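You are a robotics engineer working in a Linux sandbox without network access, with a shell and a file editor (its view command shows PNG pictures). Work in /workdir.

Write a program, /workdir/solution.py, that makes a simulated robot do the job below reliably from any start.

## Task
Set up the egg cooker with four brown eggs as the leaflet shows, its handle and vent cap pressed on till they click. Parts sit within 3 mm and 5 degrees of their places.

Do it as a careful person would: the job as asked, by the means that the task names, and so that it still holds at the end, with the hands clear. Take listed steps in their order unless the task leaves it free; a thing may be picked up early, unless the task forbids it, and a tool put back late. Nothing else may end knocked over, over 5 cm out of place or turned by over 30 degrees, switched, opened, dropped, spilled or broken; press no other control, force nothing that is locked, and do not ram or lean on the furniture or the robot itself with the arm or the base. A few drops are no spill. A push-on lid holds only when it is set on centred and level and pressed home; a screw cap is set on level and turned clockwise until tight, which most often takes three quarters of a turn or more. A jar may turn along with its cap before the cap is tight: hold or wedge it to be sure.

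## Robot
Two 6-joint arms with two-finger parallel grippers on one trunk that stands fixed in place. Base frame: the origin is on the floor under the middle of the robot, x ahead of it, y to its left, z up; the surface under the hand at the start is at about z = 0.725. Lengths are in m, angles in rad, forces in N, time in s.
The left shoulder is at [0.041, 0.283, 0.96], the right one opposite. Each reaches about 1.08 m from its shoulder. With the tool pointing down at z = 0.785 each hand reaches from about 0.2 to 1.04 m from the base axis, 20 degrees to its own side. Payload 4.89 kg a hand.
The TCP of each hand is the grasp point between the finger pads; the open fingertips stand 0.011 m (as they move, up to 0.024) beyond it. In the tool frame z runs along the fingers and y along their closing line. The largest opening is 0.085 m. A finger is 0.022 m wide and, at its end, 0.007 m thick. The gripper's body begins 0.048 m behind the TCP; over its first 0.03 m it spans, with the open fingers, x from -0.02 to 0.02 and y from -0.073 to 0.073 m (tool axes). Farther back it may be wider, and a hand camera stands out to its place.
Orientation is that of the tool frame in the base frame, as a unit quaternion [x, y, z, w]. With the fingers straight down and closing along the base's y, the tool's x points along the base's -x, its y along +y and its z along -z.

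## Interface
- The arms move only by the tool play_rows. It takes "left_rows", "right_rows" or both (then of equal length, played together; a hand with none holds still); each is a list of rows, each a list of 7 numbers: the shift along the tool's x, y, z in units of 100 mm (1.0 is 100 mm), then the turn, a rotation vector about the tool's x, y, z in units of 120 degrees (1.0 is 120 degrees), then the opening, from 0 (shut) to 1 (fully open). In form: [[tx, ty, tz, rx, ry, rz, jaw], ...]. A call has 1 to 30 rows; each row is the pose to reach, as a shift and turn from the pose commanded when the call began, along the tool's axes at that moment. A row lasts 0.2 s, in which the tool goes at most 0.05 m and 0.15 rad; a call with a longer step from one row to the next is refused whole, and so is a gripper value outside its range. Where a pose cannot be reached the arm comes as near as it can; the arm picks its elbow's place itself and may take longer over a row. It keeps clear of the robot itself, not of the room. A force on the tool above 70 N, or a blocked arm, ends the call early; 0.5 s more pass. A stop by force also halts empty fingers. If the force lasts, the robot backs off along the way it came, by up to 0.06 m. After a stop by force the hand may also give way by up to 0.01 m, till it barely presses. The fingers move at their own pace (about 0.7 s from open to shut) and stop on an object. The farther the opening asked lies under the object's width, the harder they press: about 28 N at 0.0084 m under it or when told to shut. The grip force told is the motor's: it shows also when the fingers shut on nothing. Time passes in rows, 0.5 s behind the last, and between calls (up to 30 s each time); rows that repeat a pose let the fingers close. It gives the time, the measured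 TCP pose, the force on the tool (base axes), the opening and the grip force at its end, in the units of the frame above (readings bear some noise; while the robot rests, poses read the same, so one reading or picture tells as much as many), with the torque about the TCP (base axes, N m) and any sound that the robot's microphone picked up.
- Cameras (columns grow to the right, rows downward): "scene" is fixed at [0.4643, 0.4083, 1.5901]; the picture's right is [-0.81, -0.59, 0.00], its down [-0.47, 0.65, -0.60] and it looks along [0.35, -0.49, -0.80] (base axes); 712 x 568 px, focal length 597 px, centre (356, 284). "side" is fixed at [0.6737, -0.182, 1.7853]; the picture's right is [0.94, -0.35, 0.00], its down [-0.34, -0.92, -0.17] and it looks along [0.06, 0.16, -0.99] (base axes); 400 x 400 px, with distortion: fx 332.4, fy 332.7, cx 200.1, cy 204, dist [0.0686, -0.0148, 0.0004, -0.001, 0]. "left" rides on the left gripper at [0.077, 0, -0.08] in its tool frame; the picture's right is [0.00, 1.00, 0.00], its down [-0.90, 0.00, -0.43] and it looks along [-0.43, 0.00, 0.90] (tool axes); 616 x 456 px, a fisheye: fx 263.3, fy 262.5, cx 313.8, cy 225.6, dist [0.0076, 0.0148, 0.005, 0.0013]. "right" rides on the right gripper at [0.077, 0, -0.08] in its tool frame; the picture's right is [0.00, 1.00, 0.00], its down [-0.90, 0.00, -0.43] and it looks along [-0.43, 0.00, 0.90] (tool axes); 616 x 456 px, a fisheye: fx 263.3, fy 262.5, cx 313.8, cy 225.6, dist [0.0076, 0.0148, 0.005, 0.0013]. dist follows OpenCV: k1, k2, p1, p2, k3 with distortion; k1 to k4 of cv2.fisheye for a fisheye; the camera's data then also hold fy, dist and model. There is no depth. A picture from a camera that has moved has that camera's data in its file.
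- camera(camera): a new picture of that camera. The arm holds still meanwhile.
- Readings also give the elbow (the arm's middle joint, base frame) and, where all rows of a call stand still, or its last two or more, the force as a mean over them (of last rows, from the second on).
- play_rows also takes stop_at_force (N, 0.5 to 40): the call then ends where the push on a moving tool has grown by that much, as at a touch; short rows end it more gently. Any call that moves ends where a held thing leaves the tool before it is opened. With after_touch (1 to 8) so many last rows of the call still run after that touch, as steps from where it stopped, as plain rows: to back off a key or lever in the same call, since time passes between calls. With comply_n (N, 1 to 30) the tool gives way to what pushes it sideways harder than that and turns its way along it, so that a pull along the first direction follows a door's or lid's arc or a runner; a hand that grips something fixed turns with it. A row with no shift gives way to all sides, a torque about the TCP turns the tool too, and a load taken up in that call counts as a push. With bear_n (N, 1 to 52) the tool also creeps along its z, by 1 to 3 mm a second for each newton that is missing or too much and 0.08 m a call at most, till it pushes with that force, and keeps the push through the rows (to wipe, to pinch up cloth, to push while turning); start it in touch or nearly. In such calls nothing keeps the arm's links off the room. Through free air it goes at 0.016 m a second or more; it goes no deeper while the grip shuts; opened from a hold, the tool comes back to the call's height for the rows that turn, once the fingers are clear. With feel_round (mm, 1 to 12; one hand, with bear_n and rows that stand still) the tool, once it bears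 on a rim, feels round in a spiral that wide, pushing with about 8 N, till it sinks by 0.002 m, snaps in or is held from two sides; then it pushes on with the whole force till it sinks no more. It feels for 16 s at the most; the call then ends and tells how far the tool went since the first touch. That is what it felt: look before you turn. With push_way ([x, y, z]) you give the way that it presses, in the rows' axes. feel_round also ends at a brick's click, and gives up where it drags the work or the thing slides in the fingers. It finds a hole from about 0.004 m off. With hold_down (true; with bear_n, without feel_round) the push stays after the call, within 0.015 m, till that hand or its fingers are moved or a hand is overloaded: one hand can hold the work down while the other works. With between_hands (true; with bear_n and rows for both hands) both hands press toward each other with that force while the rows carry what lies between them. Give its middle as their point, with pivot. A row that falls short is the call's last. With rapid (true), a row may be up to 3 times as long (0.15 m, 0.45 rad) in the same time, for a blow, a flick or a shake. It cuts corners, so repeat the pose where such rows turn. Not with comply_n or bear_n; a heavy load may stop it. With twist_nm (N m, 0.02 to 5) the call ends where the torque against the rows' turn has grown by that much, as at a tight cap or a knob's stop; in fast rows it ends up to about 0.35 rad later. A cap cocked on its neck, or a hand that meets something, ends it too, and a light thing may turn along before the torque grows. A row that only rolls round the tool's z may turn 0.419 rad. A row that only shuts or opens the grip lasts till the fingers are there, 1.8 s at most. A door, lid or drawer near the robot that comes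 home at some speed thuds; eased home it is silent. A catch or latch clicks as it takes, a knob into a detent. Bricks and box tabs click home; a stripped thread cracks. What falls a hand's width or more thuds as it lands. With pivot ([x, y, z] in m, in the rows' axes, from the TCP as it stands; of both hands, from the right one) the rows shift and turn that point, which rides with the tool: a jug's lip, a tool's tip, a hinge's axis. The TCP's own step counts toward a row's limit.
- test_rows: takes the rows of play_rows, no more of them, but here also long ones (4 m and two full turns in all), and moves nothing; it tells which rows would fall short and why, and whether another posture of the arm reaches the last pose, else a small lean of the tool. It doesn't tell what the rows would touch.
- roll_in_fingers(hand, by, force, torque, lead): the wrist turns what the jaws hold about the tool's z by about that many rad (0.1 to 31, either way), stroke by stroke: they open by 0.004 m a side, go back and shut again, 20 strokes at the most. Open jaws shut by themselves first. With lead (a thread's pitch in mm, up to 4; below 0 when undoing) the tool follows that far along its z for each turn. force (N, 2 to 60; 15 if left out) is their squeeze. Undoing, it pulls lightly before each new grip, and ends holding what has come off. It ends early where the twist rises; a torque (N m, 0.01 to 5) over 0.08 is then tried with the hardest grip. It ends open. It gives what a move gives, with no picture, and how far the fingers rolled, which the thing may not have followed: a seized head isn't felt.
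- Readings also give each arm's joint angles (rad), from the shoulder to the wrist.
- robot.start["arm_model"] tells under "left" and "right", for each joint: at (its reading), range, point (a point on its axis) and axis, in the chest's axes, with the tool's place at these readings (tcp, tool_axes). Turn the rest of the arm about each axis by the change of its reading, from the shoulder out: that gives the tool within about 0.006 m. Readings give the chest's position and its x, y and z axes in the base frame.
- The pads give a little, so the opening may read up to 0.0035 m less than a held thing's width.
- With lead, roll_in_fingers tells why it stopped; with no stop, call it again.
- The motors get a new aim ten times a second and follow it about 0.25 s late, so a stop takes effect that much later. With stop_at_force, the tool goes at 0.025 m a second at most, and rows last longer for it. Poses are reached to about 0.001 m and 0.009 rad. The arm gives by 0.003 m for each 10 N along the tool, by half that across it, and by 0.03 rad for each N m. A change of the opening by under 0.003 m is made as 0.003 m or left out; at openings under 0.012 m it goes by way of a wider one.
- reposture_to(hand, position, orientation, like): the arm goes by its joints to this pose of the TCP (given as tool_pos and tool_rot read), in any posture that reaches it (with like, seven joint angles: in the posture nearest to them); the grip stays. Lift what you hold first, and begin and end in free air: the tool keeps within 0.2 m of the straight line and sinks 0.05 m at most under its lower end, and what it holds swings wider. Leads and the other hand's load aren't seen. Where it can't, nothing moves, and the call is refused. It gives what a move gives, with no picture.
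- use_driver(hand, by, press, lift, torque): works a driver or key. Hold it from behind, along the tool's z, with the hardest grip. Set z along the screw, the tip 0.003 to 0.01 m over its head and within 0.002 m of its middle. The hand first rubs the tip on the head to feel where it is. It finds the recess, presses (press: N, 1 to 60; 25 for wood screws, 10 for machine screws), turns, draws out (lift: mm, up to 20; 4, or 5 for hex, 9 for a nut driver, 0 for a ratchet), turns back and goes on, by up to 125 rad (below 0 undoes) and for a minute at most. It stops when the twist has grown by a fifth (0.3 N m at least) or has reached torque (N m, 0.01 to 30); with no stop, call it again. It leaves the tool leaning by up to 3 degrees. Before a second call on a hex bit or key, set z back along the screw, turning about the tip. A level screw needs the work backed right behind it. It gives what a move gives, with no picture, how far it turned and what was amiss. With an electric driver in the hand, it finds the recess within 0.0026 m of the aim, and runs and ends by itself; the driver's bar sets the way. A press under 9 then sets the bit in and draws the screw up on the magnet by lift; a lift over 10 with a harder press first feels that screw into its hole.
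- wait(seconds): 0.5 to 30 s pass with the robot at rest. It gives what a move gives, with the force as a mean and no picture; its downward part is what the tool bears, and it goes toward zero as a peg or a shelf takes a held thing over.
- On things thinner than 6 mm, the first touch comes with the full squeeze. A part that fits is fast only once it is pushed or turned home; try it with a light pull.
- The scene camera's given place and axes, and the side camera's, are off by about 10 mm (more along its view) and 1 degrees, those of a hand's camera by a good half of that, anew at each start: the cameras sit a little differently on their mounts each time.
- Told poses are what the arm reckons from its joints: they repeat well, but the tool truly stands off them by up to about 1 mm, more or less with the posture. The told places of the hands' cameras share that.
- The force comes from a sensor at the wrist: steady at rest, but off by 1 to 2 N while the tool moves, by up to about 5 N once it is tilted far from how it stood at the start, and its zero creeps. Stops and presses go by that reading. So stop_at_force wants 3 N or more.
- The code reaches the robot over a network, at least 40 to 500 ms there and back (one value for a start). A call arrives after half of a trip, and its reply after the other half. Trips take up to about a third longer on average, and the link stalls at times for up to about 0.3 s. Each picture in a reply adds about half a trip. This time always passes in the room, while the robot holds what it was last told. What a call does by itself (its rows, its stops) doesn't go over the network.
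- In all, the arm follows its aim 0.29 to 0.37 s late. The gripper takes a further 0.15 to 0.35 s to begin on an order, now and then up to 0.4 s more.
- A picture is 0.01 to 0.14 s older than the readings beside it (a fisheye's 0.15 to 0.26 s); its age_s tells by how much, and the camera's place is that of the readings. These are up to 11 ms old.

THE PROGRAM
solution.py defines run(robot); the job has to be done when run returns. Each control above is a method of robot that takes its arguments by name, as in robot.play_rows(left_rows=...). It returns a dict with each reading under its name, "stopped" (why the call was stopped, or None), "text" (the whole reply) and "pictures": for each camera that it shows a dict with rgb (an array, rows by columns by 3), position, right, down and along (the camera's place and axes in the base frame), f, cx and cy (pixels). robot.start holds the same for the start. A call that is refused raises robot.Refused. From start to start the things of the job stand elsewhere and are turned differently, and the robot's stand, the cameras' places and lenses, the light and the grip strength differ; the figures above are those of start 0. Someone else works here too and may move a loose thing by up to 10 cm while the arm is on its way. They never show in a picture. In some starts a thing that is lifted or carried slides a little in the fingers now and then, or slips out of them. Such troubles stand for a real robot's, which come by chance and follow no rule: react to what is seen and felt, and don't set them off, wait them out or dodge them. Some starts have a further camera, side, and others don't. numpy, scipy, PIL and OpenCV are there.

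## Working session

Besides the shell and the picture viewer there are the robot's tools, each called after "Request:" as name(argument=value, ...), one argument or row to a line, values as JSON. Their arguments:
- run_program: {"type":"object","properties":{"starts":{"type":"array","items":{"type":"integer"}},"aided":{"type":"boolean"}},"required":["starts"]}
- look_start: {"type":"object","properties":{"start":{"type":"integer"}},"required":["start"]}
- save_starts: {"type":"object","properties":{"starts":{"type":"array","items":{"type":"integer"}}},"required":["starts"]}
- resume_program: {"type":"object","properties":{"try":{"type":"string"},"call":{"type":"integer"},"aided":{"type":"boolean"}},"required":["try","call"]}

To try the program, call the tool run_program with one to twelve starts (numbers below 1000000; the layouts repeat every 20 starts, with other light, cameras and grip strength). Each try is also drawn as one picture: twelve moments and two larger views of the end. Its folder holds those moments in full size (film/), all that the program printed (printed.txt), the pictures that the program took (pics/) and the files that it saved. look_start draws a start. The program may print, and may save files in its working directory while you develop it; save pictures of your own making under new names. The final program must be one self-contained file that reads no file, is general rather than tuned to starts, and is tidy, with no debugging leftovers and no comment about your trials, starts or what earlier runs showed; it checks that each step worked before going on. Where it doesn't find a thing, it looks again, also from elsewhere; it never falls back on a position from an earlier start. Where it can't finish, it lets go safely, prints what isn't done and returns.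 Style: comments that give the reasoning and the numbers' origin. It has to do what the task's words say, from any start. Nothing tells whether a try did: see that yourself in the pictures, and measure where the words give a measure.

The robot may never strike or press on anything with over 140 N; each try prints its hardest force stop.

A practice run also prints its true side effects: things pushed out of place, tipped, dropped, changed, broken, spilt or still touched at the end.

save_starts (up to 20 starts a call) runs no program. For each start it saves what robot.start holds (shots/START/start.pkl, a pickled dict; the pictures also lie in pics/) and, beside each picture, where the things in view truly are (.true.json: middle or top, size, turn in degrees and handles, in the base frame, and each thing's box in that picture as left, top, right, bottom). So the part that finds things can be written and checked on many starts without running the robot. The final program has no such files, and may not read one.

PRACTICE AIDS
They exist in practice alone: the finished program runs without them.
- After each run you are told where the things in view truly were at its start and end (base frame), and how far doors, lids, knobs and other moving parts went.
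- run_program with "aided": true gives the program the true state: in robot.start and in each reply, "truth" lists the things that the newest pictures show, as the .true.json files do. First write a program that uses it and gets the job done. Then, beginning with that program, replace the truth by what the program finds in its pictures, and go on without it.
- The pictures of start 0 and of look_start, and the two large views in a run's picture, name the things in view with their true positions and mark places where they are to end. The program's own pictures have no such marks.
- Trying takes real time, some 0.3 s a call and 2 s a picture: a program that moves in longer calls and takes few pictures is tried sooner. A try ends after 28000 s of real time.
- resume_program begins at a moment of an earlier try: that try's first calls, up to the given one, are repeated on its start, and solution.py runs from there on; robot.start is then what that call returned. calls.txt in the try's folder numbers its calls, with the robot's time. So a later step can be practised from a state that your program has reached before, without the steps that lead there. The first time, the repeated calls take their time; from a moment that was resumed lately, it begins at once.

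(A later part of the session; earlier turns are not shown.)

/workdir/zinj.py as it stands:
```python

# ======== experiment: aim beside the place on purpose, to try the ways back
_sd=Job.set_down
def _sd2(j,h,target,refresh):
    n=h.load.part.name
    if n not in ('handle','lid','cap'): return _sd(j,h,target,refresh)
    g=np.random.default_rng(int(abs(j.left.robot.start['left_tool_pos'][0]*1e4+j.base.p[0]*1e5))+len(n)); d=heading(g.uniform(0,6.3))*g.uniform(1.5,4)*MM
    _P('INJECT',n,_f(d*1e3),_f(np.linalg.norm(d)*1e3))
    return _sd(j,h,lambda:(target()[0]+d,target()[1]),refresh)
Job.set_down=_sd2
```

```bash
cd /workdir; ls; cat mk.sh rep.sh; wc -l src/*.py zdev.py zinj.py; cat src/a_view.py src/c_hand.py
```

```text
ba.py
cal1.py
cal2.py
dev.py
ex1.py
ex2.py
ex3.py
ex4.py
ex5.py
exhead.py
lib0.py
mk.sh
mont.py
o1.txt
o2.txt
pics
pp.sh
rect.py
rep.sh
runs
rz.py
shapes.py
shots
show.py
slides.py
solution.py
src
start0
t1.py
t10.py
t11.py
t12.py
t13.py
t14.py
t15.py
t16.py
t17.py
t18.py
t19.py
t2.py
t3.py
t4.py
t5.py
t6.py
t7.py
t8.py
t9.py
v
zdev.py
zinj.py
#!/bin/bash
cat src/[a-e]_*.py $@ > solution.py && python3 -c "import ast;ast.parse(open('solution.py').read())" && wc -l solution.py
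#!/bin/bash
# rep.sh run-glob pattern
for r in runs/$1*; do echo "== ${r#runs/}"; grep -E "$2" $r/trace.txt | sed -E 's/ +/ /g; s/lean\[-?0.0 -?0.0\] //' | cut -c1-${3:-130}; done
  292 src/a_view.py
  218 src/b_shape.py
  132 src/c_hand.py
  616 src/d_job.py
   72 zdev.py
   10 zinj.py
 1340 total
from dataclasses import dataclass

import cv2
import numpy as np
from scipy import ndimage
from scipy.optimize import least_squares
from scipy.spatial.transform import Rotation

MM = 1e-3
DEG = np.pi / 180
UP = np.array([0.0, 0.0, 1.0])


# ---------------------------------------------------------------- geometry

def unit(v):
    return v / np.maximum(np.linalg.norm(v, axis=-1, keepdims=True), 1e-12)


def turn(rotvec):
    return Rotation.from_rotvec(rotvec).as_matrix()


def heading(azimuth):
    return np.array([np.cos(azimuth), np.sin(azimuth), 0.0])


def wrap(angle, period=2 * np.pi):
    return (angle + period / 2) % period - period / 2


def swing(a, b):
    """The shortest turn that takes direction a to direction b."""
    normal = np.cross(a, b)
    return turn(unit(normal) * np.arctan2(np.linalg.norm(normal), a @ b))


def apart(p, q):
    """Distance of two points as seen from above."""
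    return float(np.hypot(p[0] - q[0], p[1] - q[1]))


class Pose:
    """Place and turn of a frame. A part's frame has its origin at the foot of its axis."""

    def __init__(self, p, R=np.eye(3)):
        self.p, self.R = np.array(p, float), np.array(R, float)

    def __call__(self, points):
        return np.asarray(points) @ self.R.T + self.p

    def __matmul__(self, other):
        return Pose(self(other.p), self.R @ other.R)

    def inverse(self):
        return Pose(-self.p @ self.R, self.R.T)

    def at(self, height):
        return self.p + height * self.axis

    def shifted(self, shift):
        return Pose(self.p + shift, self.R)

    def moved(self, step, pivot):
        """Shifted by step[:3] and turned by the rotation vector step[3:] about pivot."""
        R = turn(step[3:])
        return Pose(pivot + R @ (self.p - pivot) + step[:3], R @ self.R)

    @property
    def axis(self):
        return self.R[:, 2]

    @property
    def tilt(self):
        return float(np.arccos(np.clip(self.R[2, 2], -1, 1)))

    @property
    def yaw(self):
        return float(np.arctan2(self.R[1, 0], self.R[0, 0]))


# ---------------------------------------------------------------- pictures

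def camera_axes(picture):
    """The camera's told axes as the columns of a proper rotation."""
    told = np.array([picture['right'], picture['down'], picture['along']], float)
    return Rotation.from_matrix(told.T).as_matrix()


def finger_reach(gap):
    """How far the fingertips stand beyond the TCP at an opening (measured by touching the table)."""
    return np.interp(gap / MM, [0, 17, 32, 43, 52, 65, 85], [24, 24, 23.3, 22, 20.7, 17.7, 11]) * MM


def sample(image, uv):
    """Bilinear lookup of an image at an array of pixel places."""
    flat = uv.reshape(-1, 2).astype(np.float32)
    width = 4096  # cv2.remap takes no more than 32767 rows or columns
    grid = np.zeros((-(-len(flat) // width) * width, 2), np.float32)
    grid[:len(flat)] = flat
    out = cv2.remap(image, grid.reshape(-1, width, 2), None, cv2.INTER_LINEAR, borderMode=cv2.BORDER_REPLICATE)
    return out.reshape(len(grid), -1)[:len(flat)].reshape(uv.shape[:-1] + image.shape[2:])


class View:
    """A picture of a hand's fisheye camera, with the pose and opening that the tool had."""

    def __init__(self, picture, tool, mount, gap, calibrated=True):
        self.picture, self.tool, self.gap, self.calibrated = picture, tool, gap, calibrated
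        self.camera = tool @ mount
        # In logarithms a step across an edge hardly depends on exposure or colour cast;
        # the 16 keeps the grain of dark places from blowing up.
        self.log = np.log(cv2.GaussianBlur(picture['rgb'].astype(np.float32), (0, 0), 0.6) + 16)

    def project(self, points, camera=None):
        camera, pic = camera or self.camera, self.picture
        q = (points - camera.p) @ camera.R
        radius = np.maximum(np.hypot(q[..., 0], q[..., 1]), 1e-12)
        angle = np.arctan2(radius, q[..., 2])
        k, a2 = pic['dist'], angle * angle
        scale = angle * (1 + a2 * (k[0] + a2 * (k[1] + a2 * (k[2] + a2 * k[3])))) / radius
        return np.stack([pic['cx'] + pic['f'] * q[..., 0] * scale, pic['cy'] + pic['fy'] * q[..., 1] * scale], -1)

    def in_frame(self, uv):
        """True where a pixel lies inside the picture and inside the fisheye's image circle."""
        rows, columns = self.log.shape[:2]
        off_centre = np.hypot(uv[..., 0] - self.picture['cx'], uv[..., 1] - self.picture['cy'])
        return (uv[..., 1] > 4) & (uv[..., 1] < rows - 5) & (off_centre < columns / 2 - 14)

    def behind_gripper(self, points):
        """True where the line of sight to a point passes through the fingers or the gripper's body."""
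        to_tool = self.tool.inverse()
        eye = to_tool(self.camera.p)
        ray = to_tool(points) - eye
        ray = np.where(np.abs(ray) < 1e-9, 1e-9, ray)
        half, tip = self.gap / 2, finger_reach(self.gap)
        # Boxes round pad, finger and body: sizes from the task's text, with 1 to 2 mm to spare.
        boxes = [((-0.0125, half - 0.001, tip - 0.045), (0.0125, half + 0.012, tip + 0.001)),
                 ((-0.020, half - 0.003, tip - 0.075), (0.020, half + 0.022, tip - 0.030)),
                 ((-0.022, half, tip - 0.090), (0.022, 0.075, tip - 0.050)),
                 ((-0.022, 0.0, -0.15), (0.022, 0.075, -0.046))]
        hidden = np.zeros(ray.shape[:-1], bool)
        for low, high in boxes:
            for mirror in (np.array([1, 1, 1]), np.array([1, -1, 1])):
                a, b = (low * mirror - eye) / ray, (high * mirror - eye) / ray
                enter, leave = np.minimum(a, b).max(-1), np.maximum(a, b).min(-1)
                hidden |= (enter < leave) & (enter < 1) & (leave > 0)
        return hidden

    def sees(self, points):
        return self.in_frame(self.project(points)) & ~self.behind_gripper(points)

    def clear_map(self, every):
        """1 at every so-manieth pixel that shows the room rather than the gripper or the black border."""
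        pic = self.picture
        v, u = np.mgrid[:self.log.shape[0]:every, :self.log.shape[1]:every]
        x, y = (u - pic['cx']) / pic['f'], (v - pic['cy']) / pic['fy']
        angle = np.hypot(x, y)  # near enough for a mask: the distortion is under 3 %
        rays = np.stack([x * np.sinc(angle / np.pi), y * np.sinc(angle / np.pi), np.cos(angle)], -1)
        return cv2.erode(self.sees(self.camera(rays)).astype(np.float32), np.ones((3, 3)))


# ---------------------------------------------------------------- dots

# The rack's plate has four rows of dark steam holes, the cap's top a ring of twelve; measured in pictures.
DOT_HEIGHT = 4.3 * MM
DOTS = np.array([r * MM * heading(k * np.pi / 2) + DOT_HEIGHT * UP for k in range(4) for r in (20, 44, 54, 64)])
VENT_RING, VENT_HEIGHT = 7 * MM, 24.4 * MM


def greenness(log):
    return log[..., 1] - 0.8 * log[..., 0] - 0.2 * log[..., 2]


def dark_spots(view, plane, half, radius):
    """Round dark spots of that radius on green, within a square of a plane, as complex numbers in that plane."""
    pitch = radius / 4.4
    ticks = np.arange(-half, half, pitch)
    grid = plane(np.stack([*np.meshgrid(ticks, ticks), np.zeros((len(ticks),) * 2)], -1))
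    flat = sample(view.log, view.project(grid))
    green = np.ascontiguousarray(flat[..., 1])
    # Difference of Gaussians matched to the spots' radius of 4.4 cells.
    dark = cv2.GaussianBlur(green, (0, 0), 4.5) - cv2.GaussianBlur(green, (0, 0), 2.5)
    peaks = (dark == ndimage.maximum_filter(dark, 9)) & (dark > 0.035)
    peaks &= cv2.GaussianBlur(greenness(flat), (0, 0), 7) > 0.08
    peaks[:2] = peaks[-2:] = peaks[:, :2] = peaks[:, -2:] = False
    spots = []
    for row, column in zip(*np.nonzero(peaks)):
        d = dark[row - 2:row + 3:2, column - 2:column + 3:2].astype(float)
        mixed = (d[0, 0] + d[2, 2] - d[0, 2] - d[2, 0]) / 4
        curve = np.array([[d[1, 0] + d[1, 2] - 2 * d[1, 1], mixed], [mixed, d[0, 1] + d[2, 1] - 2 * d[1, 1]]])
        sharp, blunt = np.linalg.eigvalsh(curve)
        if blunt < sharp / 2.2 < 0 and view.sees(grid[row, column]):
            dx, dy = -np.linalg.solve(curve, [d[1, 2] - d[1, 0], d[2, 1] - d[0, 1]]) * pitch
            spots.append(complex(ticks[column] + dx, ticks[row] + dy))
    return np.array(spots)


def match_dots(view, guess, reach, least):
    """Finds the rack's dots with its middle within reach of guess.

    Gives the rack's rough pose, the matched model dots and their pixels, or None if under `least` match.
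    """
    plane = Pose(guess.at(DOT_HEIGHT), guess.R)
    spots = dark_spots(view, plane, reach + 0.075, 2.2 * MM)
    if len(spots) < least:
        return None
    model = DOTS[:, 0] + 1j * DOTS[:, 1]
    # Trial placings spot = a * dot + b: the guess itself, and any two spots taken as neighbours in a row.
    trials = [(1 + 0j, 0j)]
    for s in spots:
        for t in spots:
            for inner, outer in ((44, 64), (44, 54), (54, 64), (20, 44)):
                a = (t - s) / ((outer - inner) * MM)
                if 0.86 < abs(a) < 1.16:
                    a *= 1j ** -round(np.angle(a) / (np.pi / 2))
                    trials.append((a, s - unit(np.array([(t - s).real, (t - s).imag])) @ [1, 1j] * abs(a) * inner * MM))
    best = None
    for a, b in trials:
        for tolerance in (4 * MM, 3 * MM, 2 * MM):
            distance = np.abs((a * model + b)[:, None] - spots)
            hit = distance.min(1) < tolerance
            found = spots[distance.argmin(1)[hit]]
            if hit.sum() < 3:
                break
            a, b = np.polyfit(model[hit], found, 1)
        else:
            score = hit.sum() - np.abs(a * model[hit] + b - found).mean() / MM
            if hit.sum() >= least and abs(b) < reach and 0.86 < abs(a) < 1.16 and (best is None or score > best[0]):
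                best = score, a, b, hit, found
    if best is None:
        return None
    _, a, b, hit, found = best
    pixels = view.project(plane(np.stack([found.real, found.imag, 0 * found.real], -1)))
    return guess @ Pose([b.real, b.imag, 0], turn(UP * np.angle(a))), DOTS[hit], pixels


def match_vents(view, guess):
    """Like match_dots, for the ring of twelve vents on the cap's top; guess has to be good to about 2 mm."""
    plane = Pose(guess.at(VENT_HEIGHT), guess.R)
    spots = dark_spots(view, plane, 2 * VENT_RING, 0.9 * MM)
    middle = 0j
    for tolerance in (3 * MM, 1.2 * MM):
        spots = spots[np.abs(np.abs(spots - middle) - VENT_RING) < tolerance]
        if len(spots) < 8:
            return None
        circle = np.linalg.lstsq(np.c_[2 * spots.real, 2 * spots.imag, np.ones(len(spots))], np.abs(spots) ** 2, rcond=None)
        middle = complex(*circle[0][:2])
    phase = np.angle(np.sum((spots - middle) ** 12)) / 12
    angles = np.round((np.angle(spots - middle) - phase) / (np.pi / 6)) * np.pi / 6 + phase
    vents = np.array([VENT_RING * heading(angle) + VENT_HEIGHT * UP for angle in angles])
    pixels = view.project(plane(np.stack([spots.real, spots.imag, 0 * spots.real], -1)))
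    return guess @ Pose([middle.real, middle.imag, 0]), vents, pixels


def fit_dots(view, match, spread):
    """A part's pose from matched dots; spread holds the prior's six deviations (shifts, then turns)."""
    if match is None:
        return None
    rough, dots, pixels = match
    pivot = rough.at(dots[0, 2])

    def misfit(x):
        pose = rough.moved(x * spread, pivot)
        return np.r_[(view.project(pose(dots)) - pixels).ravel() / 0.25, x]  # 0.25 px: noise of a dot's middle

    x = least_squares(misfit, np.zeros(6), loss='soft_l1').x
    return rough.moved(x * spread, pivot) if np.median(np.abs(misfit(x)[:-6])) < 3 else None


def calibrate(views, mount, rack):
    """The camera's true mount, from views of the resting rack that were taken with different turns of the hand.

    Turning the hand about its axis doesn't tell the camera's height; that follows from the rack's known height.
    Gives the mount and the rack's pose, or None if the views don't agree (as when the rack was moved meanwhile).
    """
    matches = [match_dots(view, rack, 0.04, 8) for view in views]
    if any(match is None for match in matches):
        return None
    spread = np.r_[[6 * MM] * 3, [0.7 * DEG] * 3, 0.05, 0.05, 0.2 * MM, 0.1 * DEG, 0.1 * DEG, 0.3]

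    def unpack(x):
        return mount.moved((x * spread)[:6], mount.p), rack.moved((x * spread)[6:], rack.p)

    def misfit(x):
        trial_mount, trial_rack = unpack(x)
        errors = [view.project(trial_rack(dots), view.tool @ trial_mount) - pixels
                  for view, (_, dots, pixels) in zip(views, matches)]
        return np.r_[np.concatenate(errors).ravel() / 0.3, x]

    x = least_squares(misfit, np.zeros(12), loss='soft_l1').x
    return unpack(x) if np.percentile(np.abs(misfit(x)[:-12]), 80) < 4 else None


# ---------------------------------------------------------------- hands

class Setback(Exception):
    """An attempt went wrong. The step starts again by looking at how things stand."""


class Unfinished(Exception):
    """The job can't be taken further."""


def pointing_down(yaw=0.0, lean=0.0):
    """Tool turn with the fingers down; the camera is on the side opposite `yaw`, and lean swings the fingers that way."""
    return turn(UP * yaw) @ turn([0, -lean, 0]) @ np.diag([-1.0, 1, -1])


class Load:
    """What a hand holds: the part, its pose in the tool frame, the fingers' gap, and where it was taken from."""

    def __init__(self, part, held, gap, home):
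        self.part, self.held, self.gap, self.home = part, held, gap, home


class Hand:
    """One arm with its gripper and camera, commanded in poses of the base frame."""

    FULL_OPENING = 85 * MM

    def __init__(self, robot, side):
        self.robot, self.side = robot, side
        self.read(robot.start)
        self.aim, self.opening, self.load = self.tool, self.FULL_OPENING, None
        picture = robot.start['pictures'][side]
        self.told_mount = self.mount = self.tool.inverse() @ Pose(picture['position'], camera_axes(picture))
        self.calibrated = False
        chest = Pose(robot.start['chest position'], np.array(robot.start['chest axes']).T)
        self.shoulder = chest(robot.start['arm_model'][side]['point'][0])

    def read(self, reply):
        side = self.side
        self.tool = Pose(reply[side + '_tool_pos'], Rotation.from_quat(reply[side + '_tool_rot']).as_matrix())
        self.gap, self.force = reply[side + '_finger_gap'], np.array(reply[side + '_ft_force'])
        self.reply = reply

    @property
    def yaw(self):
        closing = self.aim.R[:, 1]
        return float(np.arctan2(-closing[0], closing[1]))

    @property
    def carried(self):
        """The held part's pose in the base frame."""
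        return self.tool @ self.load.held

    def within_reach(self, point, radius=0.87):
        """The point, drawn in towards the shoulder if need be. Fingers down, the arm reaches 0.885 m at z = 0.97."""
        shrink = min(1.0, radius / apart(point, self.shoulder))
        return np.r_[self.shoulder[:2] + (np.array(point[:2]) - self.shoulder[:2]) * shrink, point[2]]

    def rows_to(self, goal, step):
        """Rows along the straight way from the commanded pose to goal, within the limits of 50 mm and 0.15 rad."""
        way = self.aim.inverse() @ goal
        twist = Rotation.from_matrix(way.R).as_rotvec()
        count = int(np.ceil(max(1e-6, np.linalg.norm(way.p) / step, np.linalg.norm(twist) / 0.14)))
        whole = np.r_[way.p / 0.1, twist / (120 * DEG)]
        return [[*map(float, whole * k / count), self.opening / self.FULL_OPENING] for k in range(1, count + 1)]

    def can_reach(self, goal):
        if apart(goal.p, self.shoulder) < 0.86:
            return True
        reply = self.robot.test_rows(**{self.side + '_rows': self.rows_to(goal, 4.0)[-1:]})
        return 'every row is in reach' in reply['text']

    def play(self, rows, **options):
        """Plays rows and keeps track of the commanded pose. True if the call was stopped early."""
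        self.read(self.robot.play_rows(**{self.side + '_rows': rows}, **options))
        last = np.array(rows[-1])
        self.aim = self.aim @ Pose(last[:3] * 0.1, turn(last[3:6] * 120 * DEG))
        stopped = bool(self.reply['stopped'])
        # After a stop, a press or a pose out of reach, the robot goes on from where it is. Otherwise the
        # reading is the commanded pose give or take 0.5 mm, and taking in a third of the difference ends any drift.
        error = np.r_[self.tool.p - self.aim.p, Rotation.from_matrix(self.tool.R @ self.aim.R.T).as_rotvec()]
        lost_track = stopped or 'bear_n' in options or np.linalg.norm(error[:3]) > 3 * MM
        self.aim = self.aim.moved(error * (1 if lost_track else 1 / 3), self.aim.p)
        if self.load and ('left the tool' in self.reply['text'] or self.gap < self.load.gap - 2.8 * MM):
            name, self.load = self.load.part.name, None
            raise Setback(f'the {name} slipped out of the fingers')
        return stopped

    def move(self, point=None, R=None, opening=None, step=0.04, guard=None):
        """Goes straight to a pose and lets the arm settle. With a guard (N), True if a touch ended the move."""
        goal = Pose(self.aim.p if point is None else point, self.aim.R if R is None else R)
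        self.opening = self.opening if opening is None else opening
        options = {'stop_at_force': guard} if guard else {}
        while True:
            rows = self.rows_to(goal, step)
            # One more row at the goal: the arm lags by 0.37 s, and a picture may be 0.26 s old.
            if self.play((rows + rows[-1:])[:30], **options):
                if guard:
                    return True
                raise Setback('the hand met something on its way')
            if len(rows) < 30:
                return False

    def rise(self, height, **options):
        if height > self.aim.p[2] + MM:
            self.move([*self.aim.p[:2], height], **options)

    def press(self, force, **options):
        """Bears down with a force, then rests where the tool got to. True if a click was heard."""
        self.play(self.rows_to(self.aim, 1.0) * 5, bear_n=force, **options)
        clicked = any(line.startswith('heard') and ('snap' in line or 'click' in line)
                      for line in self.reply['text'].splitlines())
        # The commanded pose is left half a millimetre too deep for each newton of the push.
        rest, self.aim = self.aim, self.aim.shifted(0.5 * MM * force * self.aim.axis)
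        self.move(rest.p)
        return clicked

    def set_fingers(self, opening):
        self.opening = opening
        self.play(self.rows_to(self.aim, 1.0))

    def let_go(self, opening):
        self.load = None
        self.set_fingers(opening)

    def look(self):
        picture = self.robot.camera(camera=self.side)['pictures'][self.side]
        # The camera's axes are told with one more digit than the tool's quaternion.
        tool = Pose(self.tool.p, camera_axes(picture) @ self.told_mount.R.T)
        return View(picture, tool, self.mount, self.gap, self.calibrated)
```

```bash
cd /workdir; cat src/b_shape.py; cat zdev.py zinj.py
```

```text
# ---------------------------------------------------------------- outlines of round parts

# Weights on the step of log(R, G, B) from just outside an outline to just inside it.
LIGHTER, DARKER = np.full(3, 1 / 3), np.full(3, -1 / 3)
GREENER, BROWNER = np.array([-1.6, 2.0, -0.4]), np.array([1.5, -1.0, -0.5])


class Piece:
    """A convex piece of a round part, from its profile: (radius, height) in mm. One pair makes a circle."""

    def __init__(self, profile, tint=None, weight=1.0):
        self.profile = np.array(profile, float) * MM
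        self.tint, self.weight = tint, weight
        angles = np.arange(96) * 2 * np.pi / 96
        self.surface = np.concatenate([np.c_[r * np.cos(angles), r * np.sin(angles), np.full(96, z)]
                                       for r, z in self.profile])

    def outline(self, eye, spacing):
        """Points, `spacing` rad apart as seen from eye, on the piece's outline, and its direction there."""
        ahead = unit(self.surface.mean(0) - eye)
        across = unit(np.cross(ahead, np.eye(3)[np.argmin(np.abs(ahead))]))
        q = (self.surface - eye) @ np.array([across, np.cross(ahead, across), ahead]).T
        flat = (q[:, :2] / np.maximum(q[:, 2:], 1e-3)).astype(np.float32)
        hull = cv2.convexHull(flat, returnPoints=False)[:, 0]
        ring = self.surface[np.r_[hull, hull[0]]]
        length = np.r_[0, np.cumsum(np.linalg.norm(np.diff(unit(ring - eye), axis=0), axis=1))]
        count = int(np.clip(length[-1] / spacing, 12, 240))

        def along(offset):
            s = (np.arange(count) + offset) % count * length[-1] / count
            return np.stack([np.interp(s, length, ring[:, k]) for k in range(3)], -1)

        points = along(0)
        ray, chord = unit(points - eye), unit(along(0.3) - eye) - unit(along(-0.3) - eye)
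        return points, unit(np.cross(chord, ray))


class Shape:
    """A round part: the pieces whose outlines show, and the solid (radius, height in mm) that hides things."""

    def __init__(self, name, pieces, solid, faint, opaque=True):
        self.name, self.pieces, self.opaque = name, pieces, opaque
        self.faint = faint  # a step in log colour that counts as half an edge
        solid = np.array(solid, float) * MM
        self.height, self.radius = solid[:, 1].max(), solid[:, 0].max()
        self.levels = np.linspace(solid[0, 1], self.height, 1 + int(self.height / MM))
        self.radii = np.interp(self.levels, solid[:, 1], solid[:, 0])

    def hides(self, pose, eye, points, margin):
        """True where the line of sight passes through the part, taken as a stack of discs grown by margin."""
        to_part = pose.inverse()
        eye = to_part(eye)
        ray = to_part(points) - eye
        share = (self.levels - eye[2]) / np.where(np.abs(ray[:, 2:]) < 1e-9, 1e-9, ray[:, 2:])
        radius = np.hypot(eye[0] + share * ray[:, :1], eye[1] + share * ray[:, 1:2])
        return ((radius < self.radii + margin) & (share > 0) & (share < 0.99)).any(1)

    def outline(self, view, pose, spacing):
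        """The outline that view would show: points, outward directions, and each point's piece."""
        eye = pose.inverse()(view.camera.p)
        parts = [piece.outline(eye, spacing / view.picture['f']) for piece in self.pieces]
        points = pose(np.concatenate([part[0] for part in parts]))
        outward = np.concatenate([part[1] for part in parts]) @ pose.R.T
        index = np.concatenate([np.full(len(part[0]), k) for k, part in enumerate(parts)])
        return points, outward, index

    def contrast(self, step, index, plain):
        """How much a step in log colour (inside less outside) looks like this part's edge.

        A step of the wrong tint counts `plain` times its size, as the background can be anything.
        """
        size = np.linalg.norm(step, axis=-1) / np.sqrt(3)
        for k, piece in enumerate(self.pieces):
            if piece.tint is not None:
                mine = index == k
                size[mine] = np.maximum(step[mine] @ piece.tint, plain * size[mine])
        return size


# The profiles were fitted to calibrated pictures of the parts; the overall sizes agree to about 0.2 mm.
_WALL = [(81.7, 9), (85.4, 50), (85.4, 61), (84.6, 64)]
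BASE = Shape('base', [Piece(_WALL, LIGHTER), Piece([(55.7, 40.2)])], _WALL, 0.08, opaque=False)
BASE_RIM = Shape('base', [Piece(_WALL, LIGHTER)], _WALL, 0.08, opaque=False)  # the rack covers the heating plate

_ALONG = -np.cos(np.linspace(0.04, np.pi - 0.04, 40))  # from the pointed end (-1) to the blunt end (1)
_SHELL = np.c_[np.sqrt(1 - _ALONG ** 2) * np.polyval([-1.85, -0.3, 2.66, 21.21], _ALONG), 28.58 * (1 + _ALONG)]
EGG = Shape('egg', [Piece(_SHELL, BROWNER)], _SHELL, 0.06)

_KNOB = [(4.6, 51.8), (9.46, 54.7), (9.46, 65.9), (7.6, 68)]
_COLLAR = [(7, 10), (7, 12.4), (4.45, 17.5)]
HANDLE = Shape('handle', [Piece(_KNOB, BROWNER), Piece([(7.6, 68)], LIGHTER), Piece([(4.45, 12), (4.45, 56)], BROWNER),
                          Piece(_COLLAR, BROWNER)], [(4.5, 0), (4.5, 9.9)] + _COLLAR + _KNOB, 0.04)

_DOME = [(78, 0), (77.4, 45), (76.3, 52), (75.2, 58), (73.3, 64), (70.6, 70), (66.6, 75), (60, 81.7), (52, 86.5),
         (42, 89.4), (30, 90.6)]
_NECK = [(12.5, 90.7), (12.5, 105.6)]
LID = Shape('lid', [Piece(_DOME), Piece(_NECK, None, 2), Piece([(8.1, 105.6)], DARKER, 2)], _DOME + _NECK, 0.03,
            opaque=False)

_HEAD = [(16, 10.6), (16, 20.8), (13.1, 24)]
CAP = Shape('cap', [Piece(_HEAD, GREENER), Piece([(13.1, 24)], LIGHTER, 0.4)], [(6.5, 0), (6.5, 10.5)] + _HEAD, 0.05)

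# The rack is found by its dots; its outline serves to spot it from afar and to tell what it hides.
RACK = Shape('rack', [Piece([(72, 0), (72, 4)], GREENER)], [(72, 0), (72, 4), (67, 4.1), (67, 24)], 0.08, opaque=False)
# One of the rack's cups, placed by the foot of the egg in it: it hides the egg's lower end.
CUP = Shape('cup', [], [(12.5, -1.4), (21.5, 18.6)], 0)


class Fit:
    """A part's pose; `support` is the share of its visible outline that lies on edges in the pictures."""

    def __init__(self, pose, support, seen):
        self.pose, self.support, self.seen = pose, support, seen


def edge_normals(view, points, outward):
    uv = view.project(points)
    along = view.project(points + 1e-4 * np.cross(outward, unit(points - view.camera.p))) - uv
    normal = unit(along[..., ::-1] * [1, -1])
    return uv, normal * np.sign(np.sum(normal * (view.project(points + 1e-4 * outward) - uv), -1, keepdims=True))


def find_edges(view, shape, pose, window, others):
    """For each visible point of the outline, the best edge across it within about `window` pixels."""
    points, outward, index = shape.outline(view, pose, 3)
    eye = view.camera.p
    keep = view.sees(points + 0.5 * MM * outward)
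    if shape.opaque:
        keep &= ~shape.hides(pose, eye, points, -0.6 * MM)
    for other, other_pose in others:
        keep &= ~other.hides(other_pose, eye, points, 1.5 * MM)
    points, outward, index, seen = points[keep], outward[keep], index[keep], keep.mean()
    if len(points) < 8:
        return None
    uv, normal = edge_normals(view, points, outward)
    offsets = np.arange(-np.ceil(2 * window) - 2, np.ceil(2 * window) + 2.1, 0.5)
    line = uv[:, None] + offsets[:, None] * normal[:, None]
    sideways = (normal[:, ::-1] * [1, -1])[:, None]
    colour = np.mean([np.exp(sample(view.log, line + k * sideways)) for k in (-1.5, 0, 1.5)], 0)
    offsets, inside, outside = offsets[2:-2], colour[:, :-4], colour[:, 4:]
    strength = shape.contrast(np.log(inside / outside), index, 0.25)
    # An edge is placed where the colour itself changes fastest: its logarithm would lean to the dark side.
    slope = np.linalg.norm(inside - outside, axis=-1)
    crest = (slope[:, 1:-1] >= slope[:, :-2]) & (slope[:, 1:-1] > slope[:, 2:])
    merit = (strength / (strength + shape.faint))[:, 1:-1] * crest
    best = np.argmax(merit * np.exp(-0.5 * (offsets[1:-1] / window) ** 2), 1)
    rows = np.arange(len(best))
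    a, b, c = (slope[rows, best + k] for k in range(3))
    miss = offsets[best + 1] + 0.25 * np.clip((c - a) / np.maximum(2 * b - a - c, 1e-6), -1, 1)
    slopes = np.stack([np.sum((view.project(points + 1e-4 * e) - uv) * normal, -1) for e in np.eye(3)], -1) / 1e-4
    return points, slopes, miss, merit[rows, best], index, seen


def fit_outline(views, shape, guess, spread, pivot_height=0.0, others=(), axes=np.eye(3), windows=(5, 3, 2, 1.2, 1)):
    """Moves a part from guess till its outline lies on the pictures' edges.

    spread holds the prior's deviations: three shifts and three turns along `axes`, about the point at
    pivot_height. `others` are (shape, pose) pairs that may hide the part.
    """
    pivot, x = guess.at(pivot_height), np.zeros(6)
    basis = np.kron(np.eye(2), axes) * spread
    weights = np.array([piece.weight for piece in shape.pieces])
    for window in np.repeat(windows, 2):
        step = basis @ x
        found = [find_edges(view, shape, guess.moved(step, pivot), window, others) for view in views]
        found = [edges for edges in found if edges is not None]
        if not found:
            return Fit(guess, 0.0, 0.0)
        points, slopes, miss, merit, index = (np.concatenate([edges[k] for edges in found]) for k in range(5))
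        J = np.c_[slopes, np.cross(points - pivot - step[:3], slopes)] @ basis
        dx = np.zeros(6)
        for _ in range(5):
            # Neighbouring points err together, so each counts as if it were good to 1 px only.
            w = weights[index] * merit ** 2 / (1 + ((miss - J @ dx) / (0.5 * window)) ** 2) ** 2
            dx = np.linalg.solve(J.T @ (w[:, None] * J) + np.eye(6), J.T @ (w * miss) - x)
        x = x + dx
    on_edge = np.clip(2 * merit, 0, 1) * (np.abs(miss - J @ dx) < 1)
    return Fit(guess.moved(basis @ x, pivot), float(np.average(on_edge, weights=weights[index])),
               float(np.mean([edges[5] for edges in found])))


def scan(view, shape, guess, half, count):
    """The `count` likeliest places of a part within half (x, y) of guess, at its height and turn; best first."""
    soft = cv2.GaussianBlur(view.log, (0, 0), 1.2)
    # Scaled to the step that an edge of that blur makes, from outside to inside along +u and +v.
    across, down = (cv2.Sobel(soft, -1, *order, scale=-0.4) for order in ((1, 0), (0, 1)))
    weights = np.array([piece.weight for piece in shape.pieces])
    clear = view.clear_map(4)
    # The outline changes little within a block, so it is worked out once for each.
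    pitch, cells = 2 * MM, 15
    ticks = (np.arange(cells) - cells // 2) * pitch
    shifts = np.stack([*np.meshgrid(ticks, ticks, indexing='ij'), np.zeros((cells, cells))], -1)
    blocks = [np.arange(-n, n + 1) * cells * pitch for n in np.ceil(np.array(half) / (cells * pitch) - 0.5)]
    score = np.zeros((len(blocks[0]), cells, len(blocks[1]), cells))
    for i, x in enumerate(blocks[0]):
        for j, y in enumerate(blocks[1]):
            pose = guess.shifted([x, y, 0])
            if not view.in_frame(view.project(pose.at(shape.height / 2))):
                continue
            points, outward, index = shape.outline(view, pose, 3 if shape.radius < 0.03 else 7)
            if shape.opaque:
                keep = ~shape.hides(pose, view.camera.p, points, -0.6 * MM)
                points, outward, index = points[keep], outward[keep], index[keep]
            normal = edge_normals(view, points, outward)[1][:, None, None]
            uv = view.project(points[:, None, None] + shifts)
            du, dv = sample(across, uv), sample(down, uv)
            right_way = shape.contrast(du * normal[..., :1] + dv * normal[..., 1:], index, 0.1)
            crosswise = shape.contrast(dv * normal[..., :1] - du * normal[..., 1:], index, 0.1)
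            # Grain and print have edges every way; only those that run along the outline count.
            merit = (right_way - crosswise) / (right_way + crosswise + shape.faint)
            score[i, :, j] = np.average(merit * sample(clear, uv / 4), 0, weights[index])
    score = score.reshape(len(blocks[0]) * cells, -1)
    rows, columns = np.nonzero(score == ndimage.maximum_filter(score, 9))
    order = np.argsort(-score[rows, columns])[:count]
    corner = np.array([blocks[0][0], blocks[1][0], 0]) + shifts[0, 0]
    return [(guess.shifted(corner + np.array([rows[k], columns[k], 0]) * pitch), score[rows[k], columns[k]]) for k in order]


# ======== development shim: logs only; the truth is never used for control
import pickle as _pk, traceback as _tb, time as _tm
_T=open('trace.txt','w'); _LOG=[]; _S={'truth':None,'t':0}
_N={'egg':'brown egg','base':'egg cooker base','handle':'rack handle','cap':'steam vent cap','lid':'dome lid','rack':'egg rack'}
def _P(*a): print(f"{_S['t']:6.1f}",*a,file=_T); _T.flush()
def _f(v,n=1): return '['+' '.join(f'{x:.{n}f}' for x in np.ravel(v))+']'
def _ps(p): return 'None' if p is None else f'{_f(p.p*1e3)} lean{_f(p.axis[:2]/DEG)} yaw {p.yaw/DEG:.1f}'
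def _tr(name,p):
    if not _S['truth'] or p is None: return ''
    T=[t for t in _S['truth'] if t['name']==_N[name]]
    if not T: return ''
    t=min(T,key=lambda t:np.linalg.norm(np.array(t['centre'])-p.p)); h={'egg':57.2,'base':64,'handle':68,'cap':24,'lid':106,'rack':24}[name]*MM/2
    return f"| err{_f((p.at(h)-t['centre'])*1e3)} ttilt {t['tilt']} tyaw {t['yaw']+90:.0f}"
_print=print
def print(*a,**k):
    if 'file' not in k: _P('PRINT',*a)
    _print(*a,**k)
class _Rob:
    def __init__(s,r): s.r=r; s.start=r.start; s.Refused=r.Refused; s.n=0
    def __getattr__(s,n):
        def f(**k):
            rep=getattr(s.r,n)(**k); s.n+=1
            if rep.get('truth'): _S['truth']=rep['truth']
            _S['t']=rep.get('time',_S['t']); _S['n']=s.n
            return rep
        return f
def _wrap(o,n,after,before=None):
    f=o[n] if isinstance(o,dict) else o.__dict__[n]; st=isinstance(f,staticmethod); f=f.__func__ if st else f
    def g(*a,**k):
        if before: before(*a,**k)
        try: r=f(*a,**k)
        except Setback:
            if n=='play': after('SLIP',*a,**k)
            raise
        after(r,*a,**k); return r
    if isinstance(o,dict): o[n]=g
    else: setattr(o,n,staticmethod(g) if st else g)
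def _look(v,h):
    v.n=len(_LOG); _LOG.append(dict(tag=_S.get('tag',''),side=h.side,pic=v.picture,p=v.tool.p,R=v.tool.R,mount=(h.mount.p,h.mount.R),truth=_S['truth'],gap=h.gap)); _P(f'  look #{v.n} call {_S["n"]}',h.side,_f(v.tool.p*1e3),f'yaw {h.yaw/DEG:.0f}')
_wrap(Hand,'look',_look)
def _pl(h,rows,**o): _S['aim']=h.aim@Pose(np.array(rows[-1][:3])*0.1)
def _play(r,h,rows,**o):
    x=[l[:110] for l in h.reply['text'].split('\n') if l.startswith('heard') or 'feel' in l or 'felt' in l or 'out of reach' in l]
    _P('    play',h.side[0],len(rows),_f(h.tool.p*1e3),'e',_f((h.tool.p-_S['aim'].p)*1e3),'F',_f(h.force),f'gap {h.gap*1e3:.1f}',o or '',r if r=='SLIP' else 'STOP' if r else '',x or '')
_wrap(Hand,'play',_play,_pl)
G=globals()
_wrap(G,'fit_outline',lambda r,v,s,g,*a,**k:_P('    fit',s.name,[w.n for w in v],f'sup {r.support:.2f} seen {r.seen:.2f}',_ps(r.pose),_tr(s.name,r.pose)))
_wrap(G,'fit_dots',lambda r,v,m,s:_P('    dots',v.n,m and len(m[1]),_ps(r),_tr('rack' if m and m[1][0,2]<0.01 else 'cap',r)))
_wrap(G,'scan',lambda r,v,s,*a:_P('    scan',s.name,v.n,*[f'{_f(p.p[:2]*1e3,0)}{c:.2f}' for p,c in r[:5]]))
_wrap(G,'calibrate',lambda r,v,m,k:_P('  calib',r and (_f((r[0].p-m.p)*1e3),_ps(r[1]),_tr('rack',r[1]))))
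_wrap(G,'button_azimuth',lambda r,v,b:_P('  button',r and f'{wrap(r-np.pi)/DEG:.1f}',_tr('base',b)))
_wrap(Job,'check_hold',lambda r,j,h:_P('  HOLD',h.load.part.name,_ps(h.load.held),_tr(h.load.part.name,h.carried)))
_wrap(Job,'settle',lambda r,j,h,seat:_P('  DOWN',h.load.part.name,r,'z',_f((h.carried.p[2]-seat)*1e3),'F',_f(h.force)))
def _inject(r,j,h,t,f): pass
_wrap(Job,'see_egg',lambda r,j,h,k:_P('  EGG',k,r and f'tilt {r.tilt/DEG:.1f}',_tr('egg',r)))
_wrap(Job,'lid_is_down',lambda r,j,h:_P('  LID',r))
_wrap(Job,'rack_errors',lambda r,j,h:_P('  RACKERR',_f(np.array(r)/[MM,MM,DEG,DEG])))
def _st(n):
    def b(j,*a): _S['tag']=n; _P('STEP',n,a,'call',_S.get('n'))
    return b
for _n in ('put_rack','put_handle','put_egg','true_up_rack','put_lid','put_cap'): _wrap(Job,_n,lambda *a:None,_st(_n))
_run=run
def run(robot):
    try: _run(_Rob(robot))
    except Exception: _P('CRASH',_tb.format_exc()); _print(_tb.format_exc()[-600:])
    finally:
        _P('END cpu',round(_tm.process_time()),'calls',_S.get('n'))
        for e in _LOG: e['pic']=dict(e['pic'],rgb=cv2.imencode('.png',e['pic']['rgb'])[1] if _KEEP else None)
        _pk.dump(_LOG,open('log.pkl','wb'))
_KEEP=False

# ======== experiment: aim beside the place on purpose, to try the ways back
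_sd=Job.set_down
def _sd2(j,h,target,refresh):
    n=h.load.part.name
    if n not in ('handle','lid','cap'): return _sd(j,h,target,refresh)
    g=np.random.default_rng(int(abs(j.left.robot.start['left_tool_pos'][0]*1e4+j.base.p[0]*1e5))+len(n)); d=heading(g.uniform(0,6.3))*g.uniform(1.5,4)*MM
    _P('INJECT',n,_f(d*1e3),_f(np.linalg.norm(d)*1e3))
    return _sd(j,h,lambda:(target()[0]+d,target()[1]),refresh)
Job.set_down=_sd2
```

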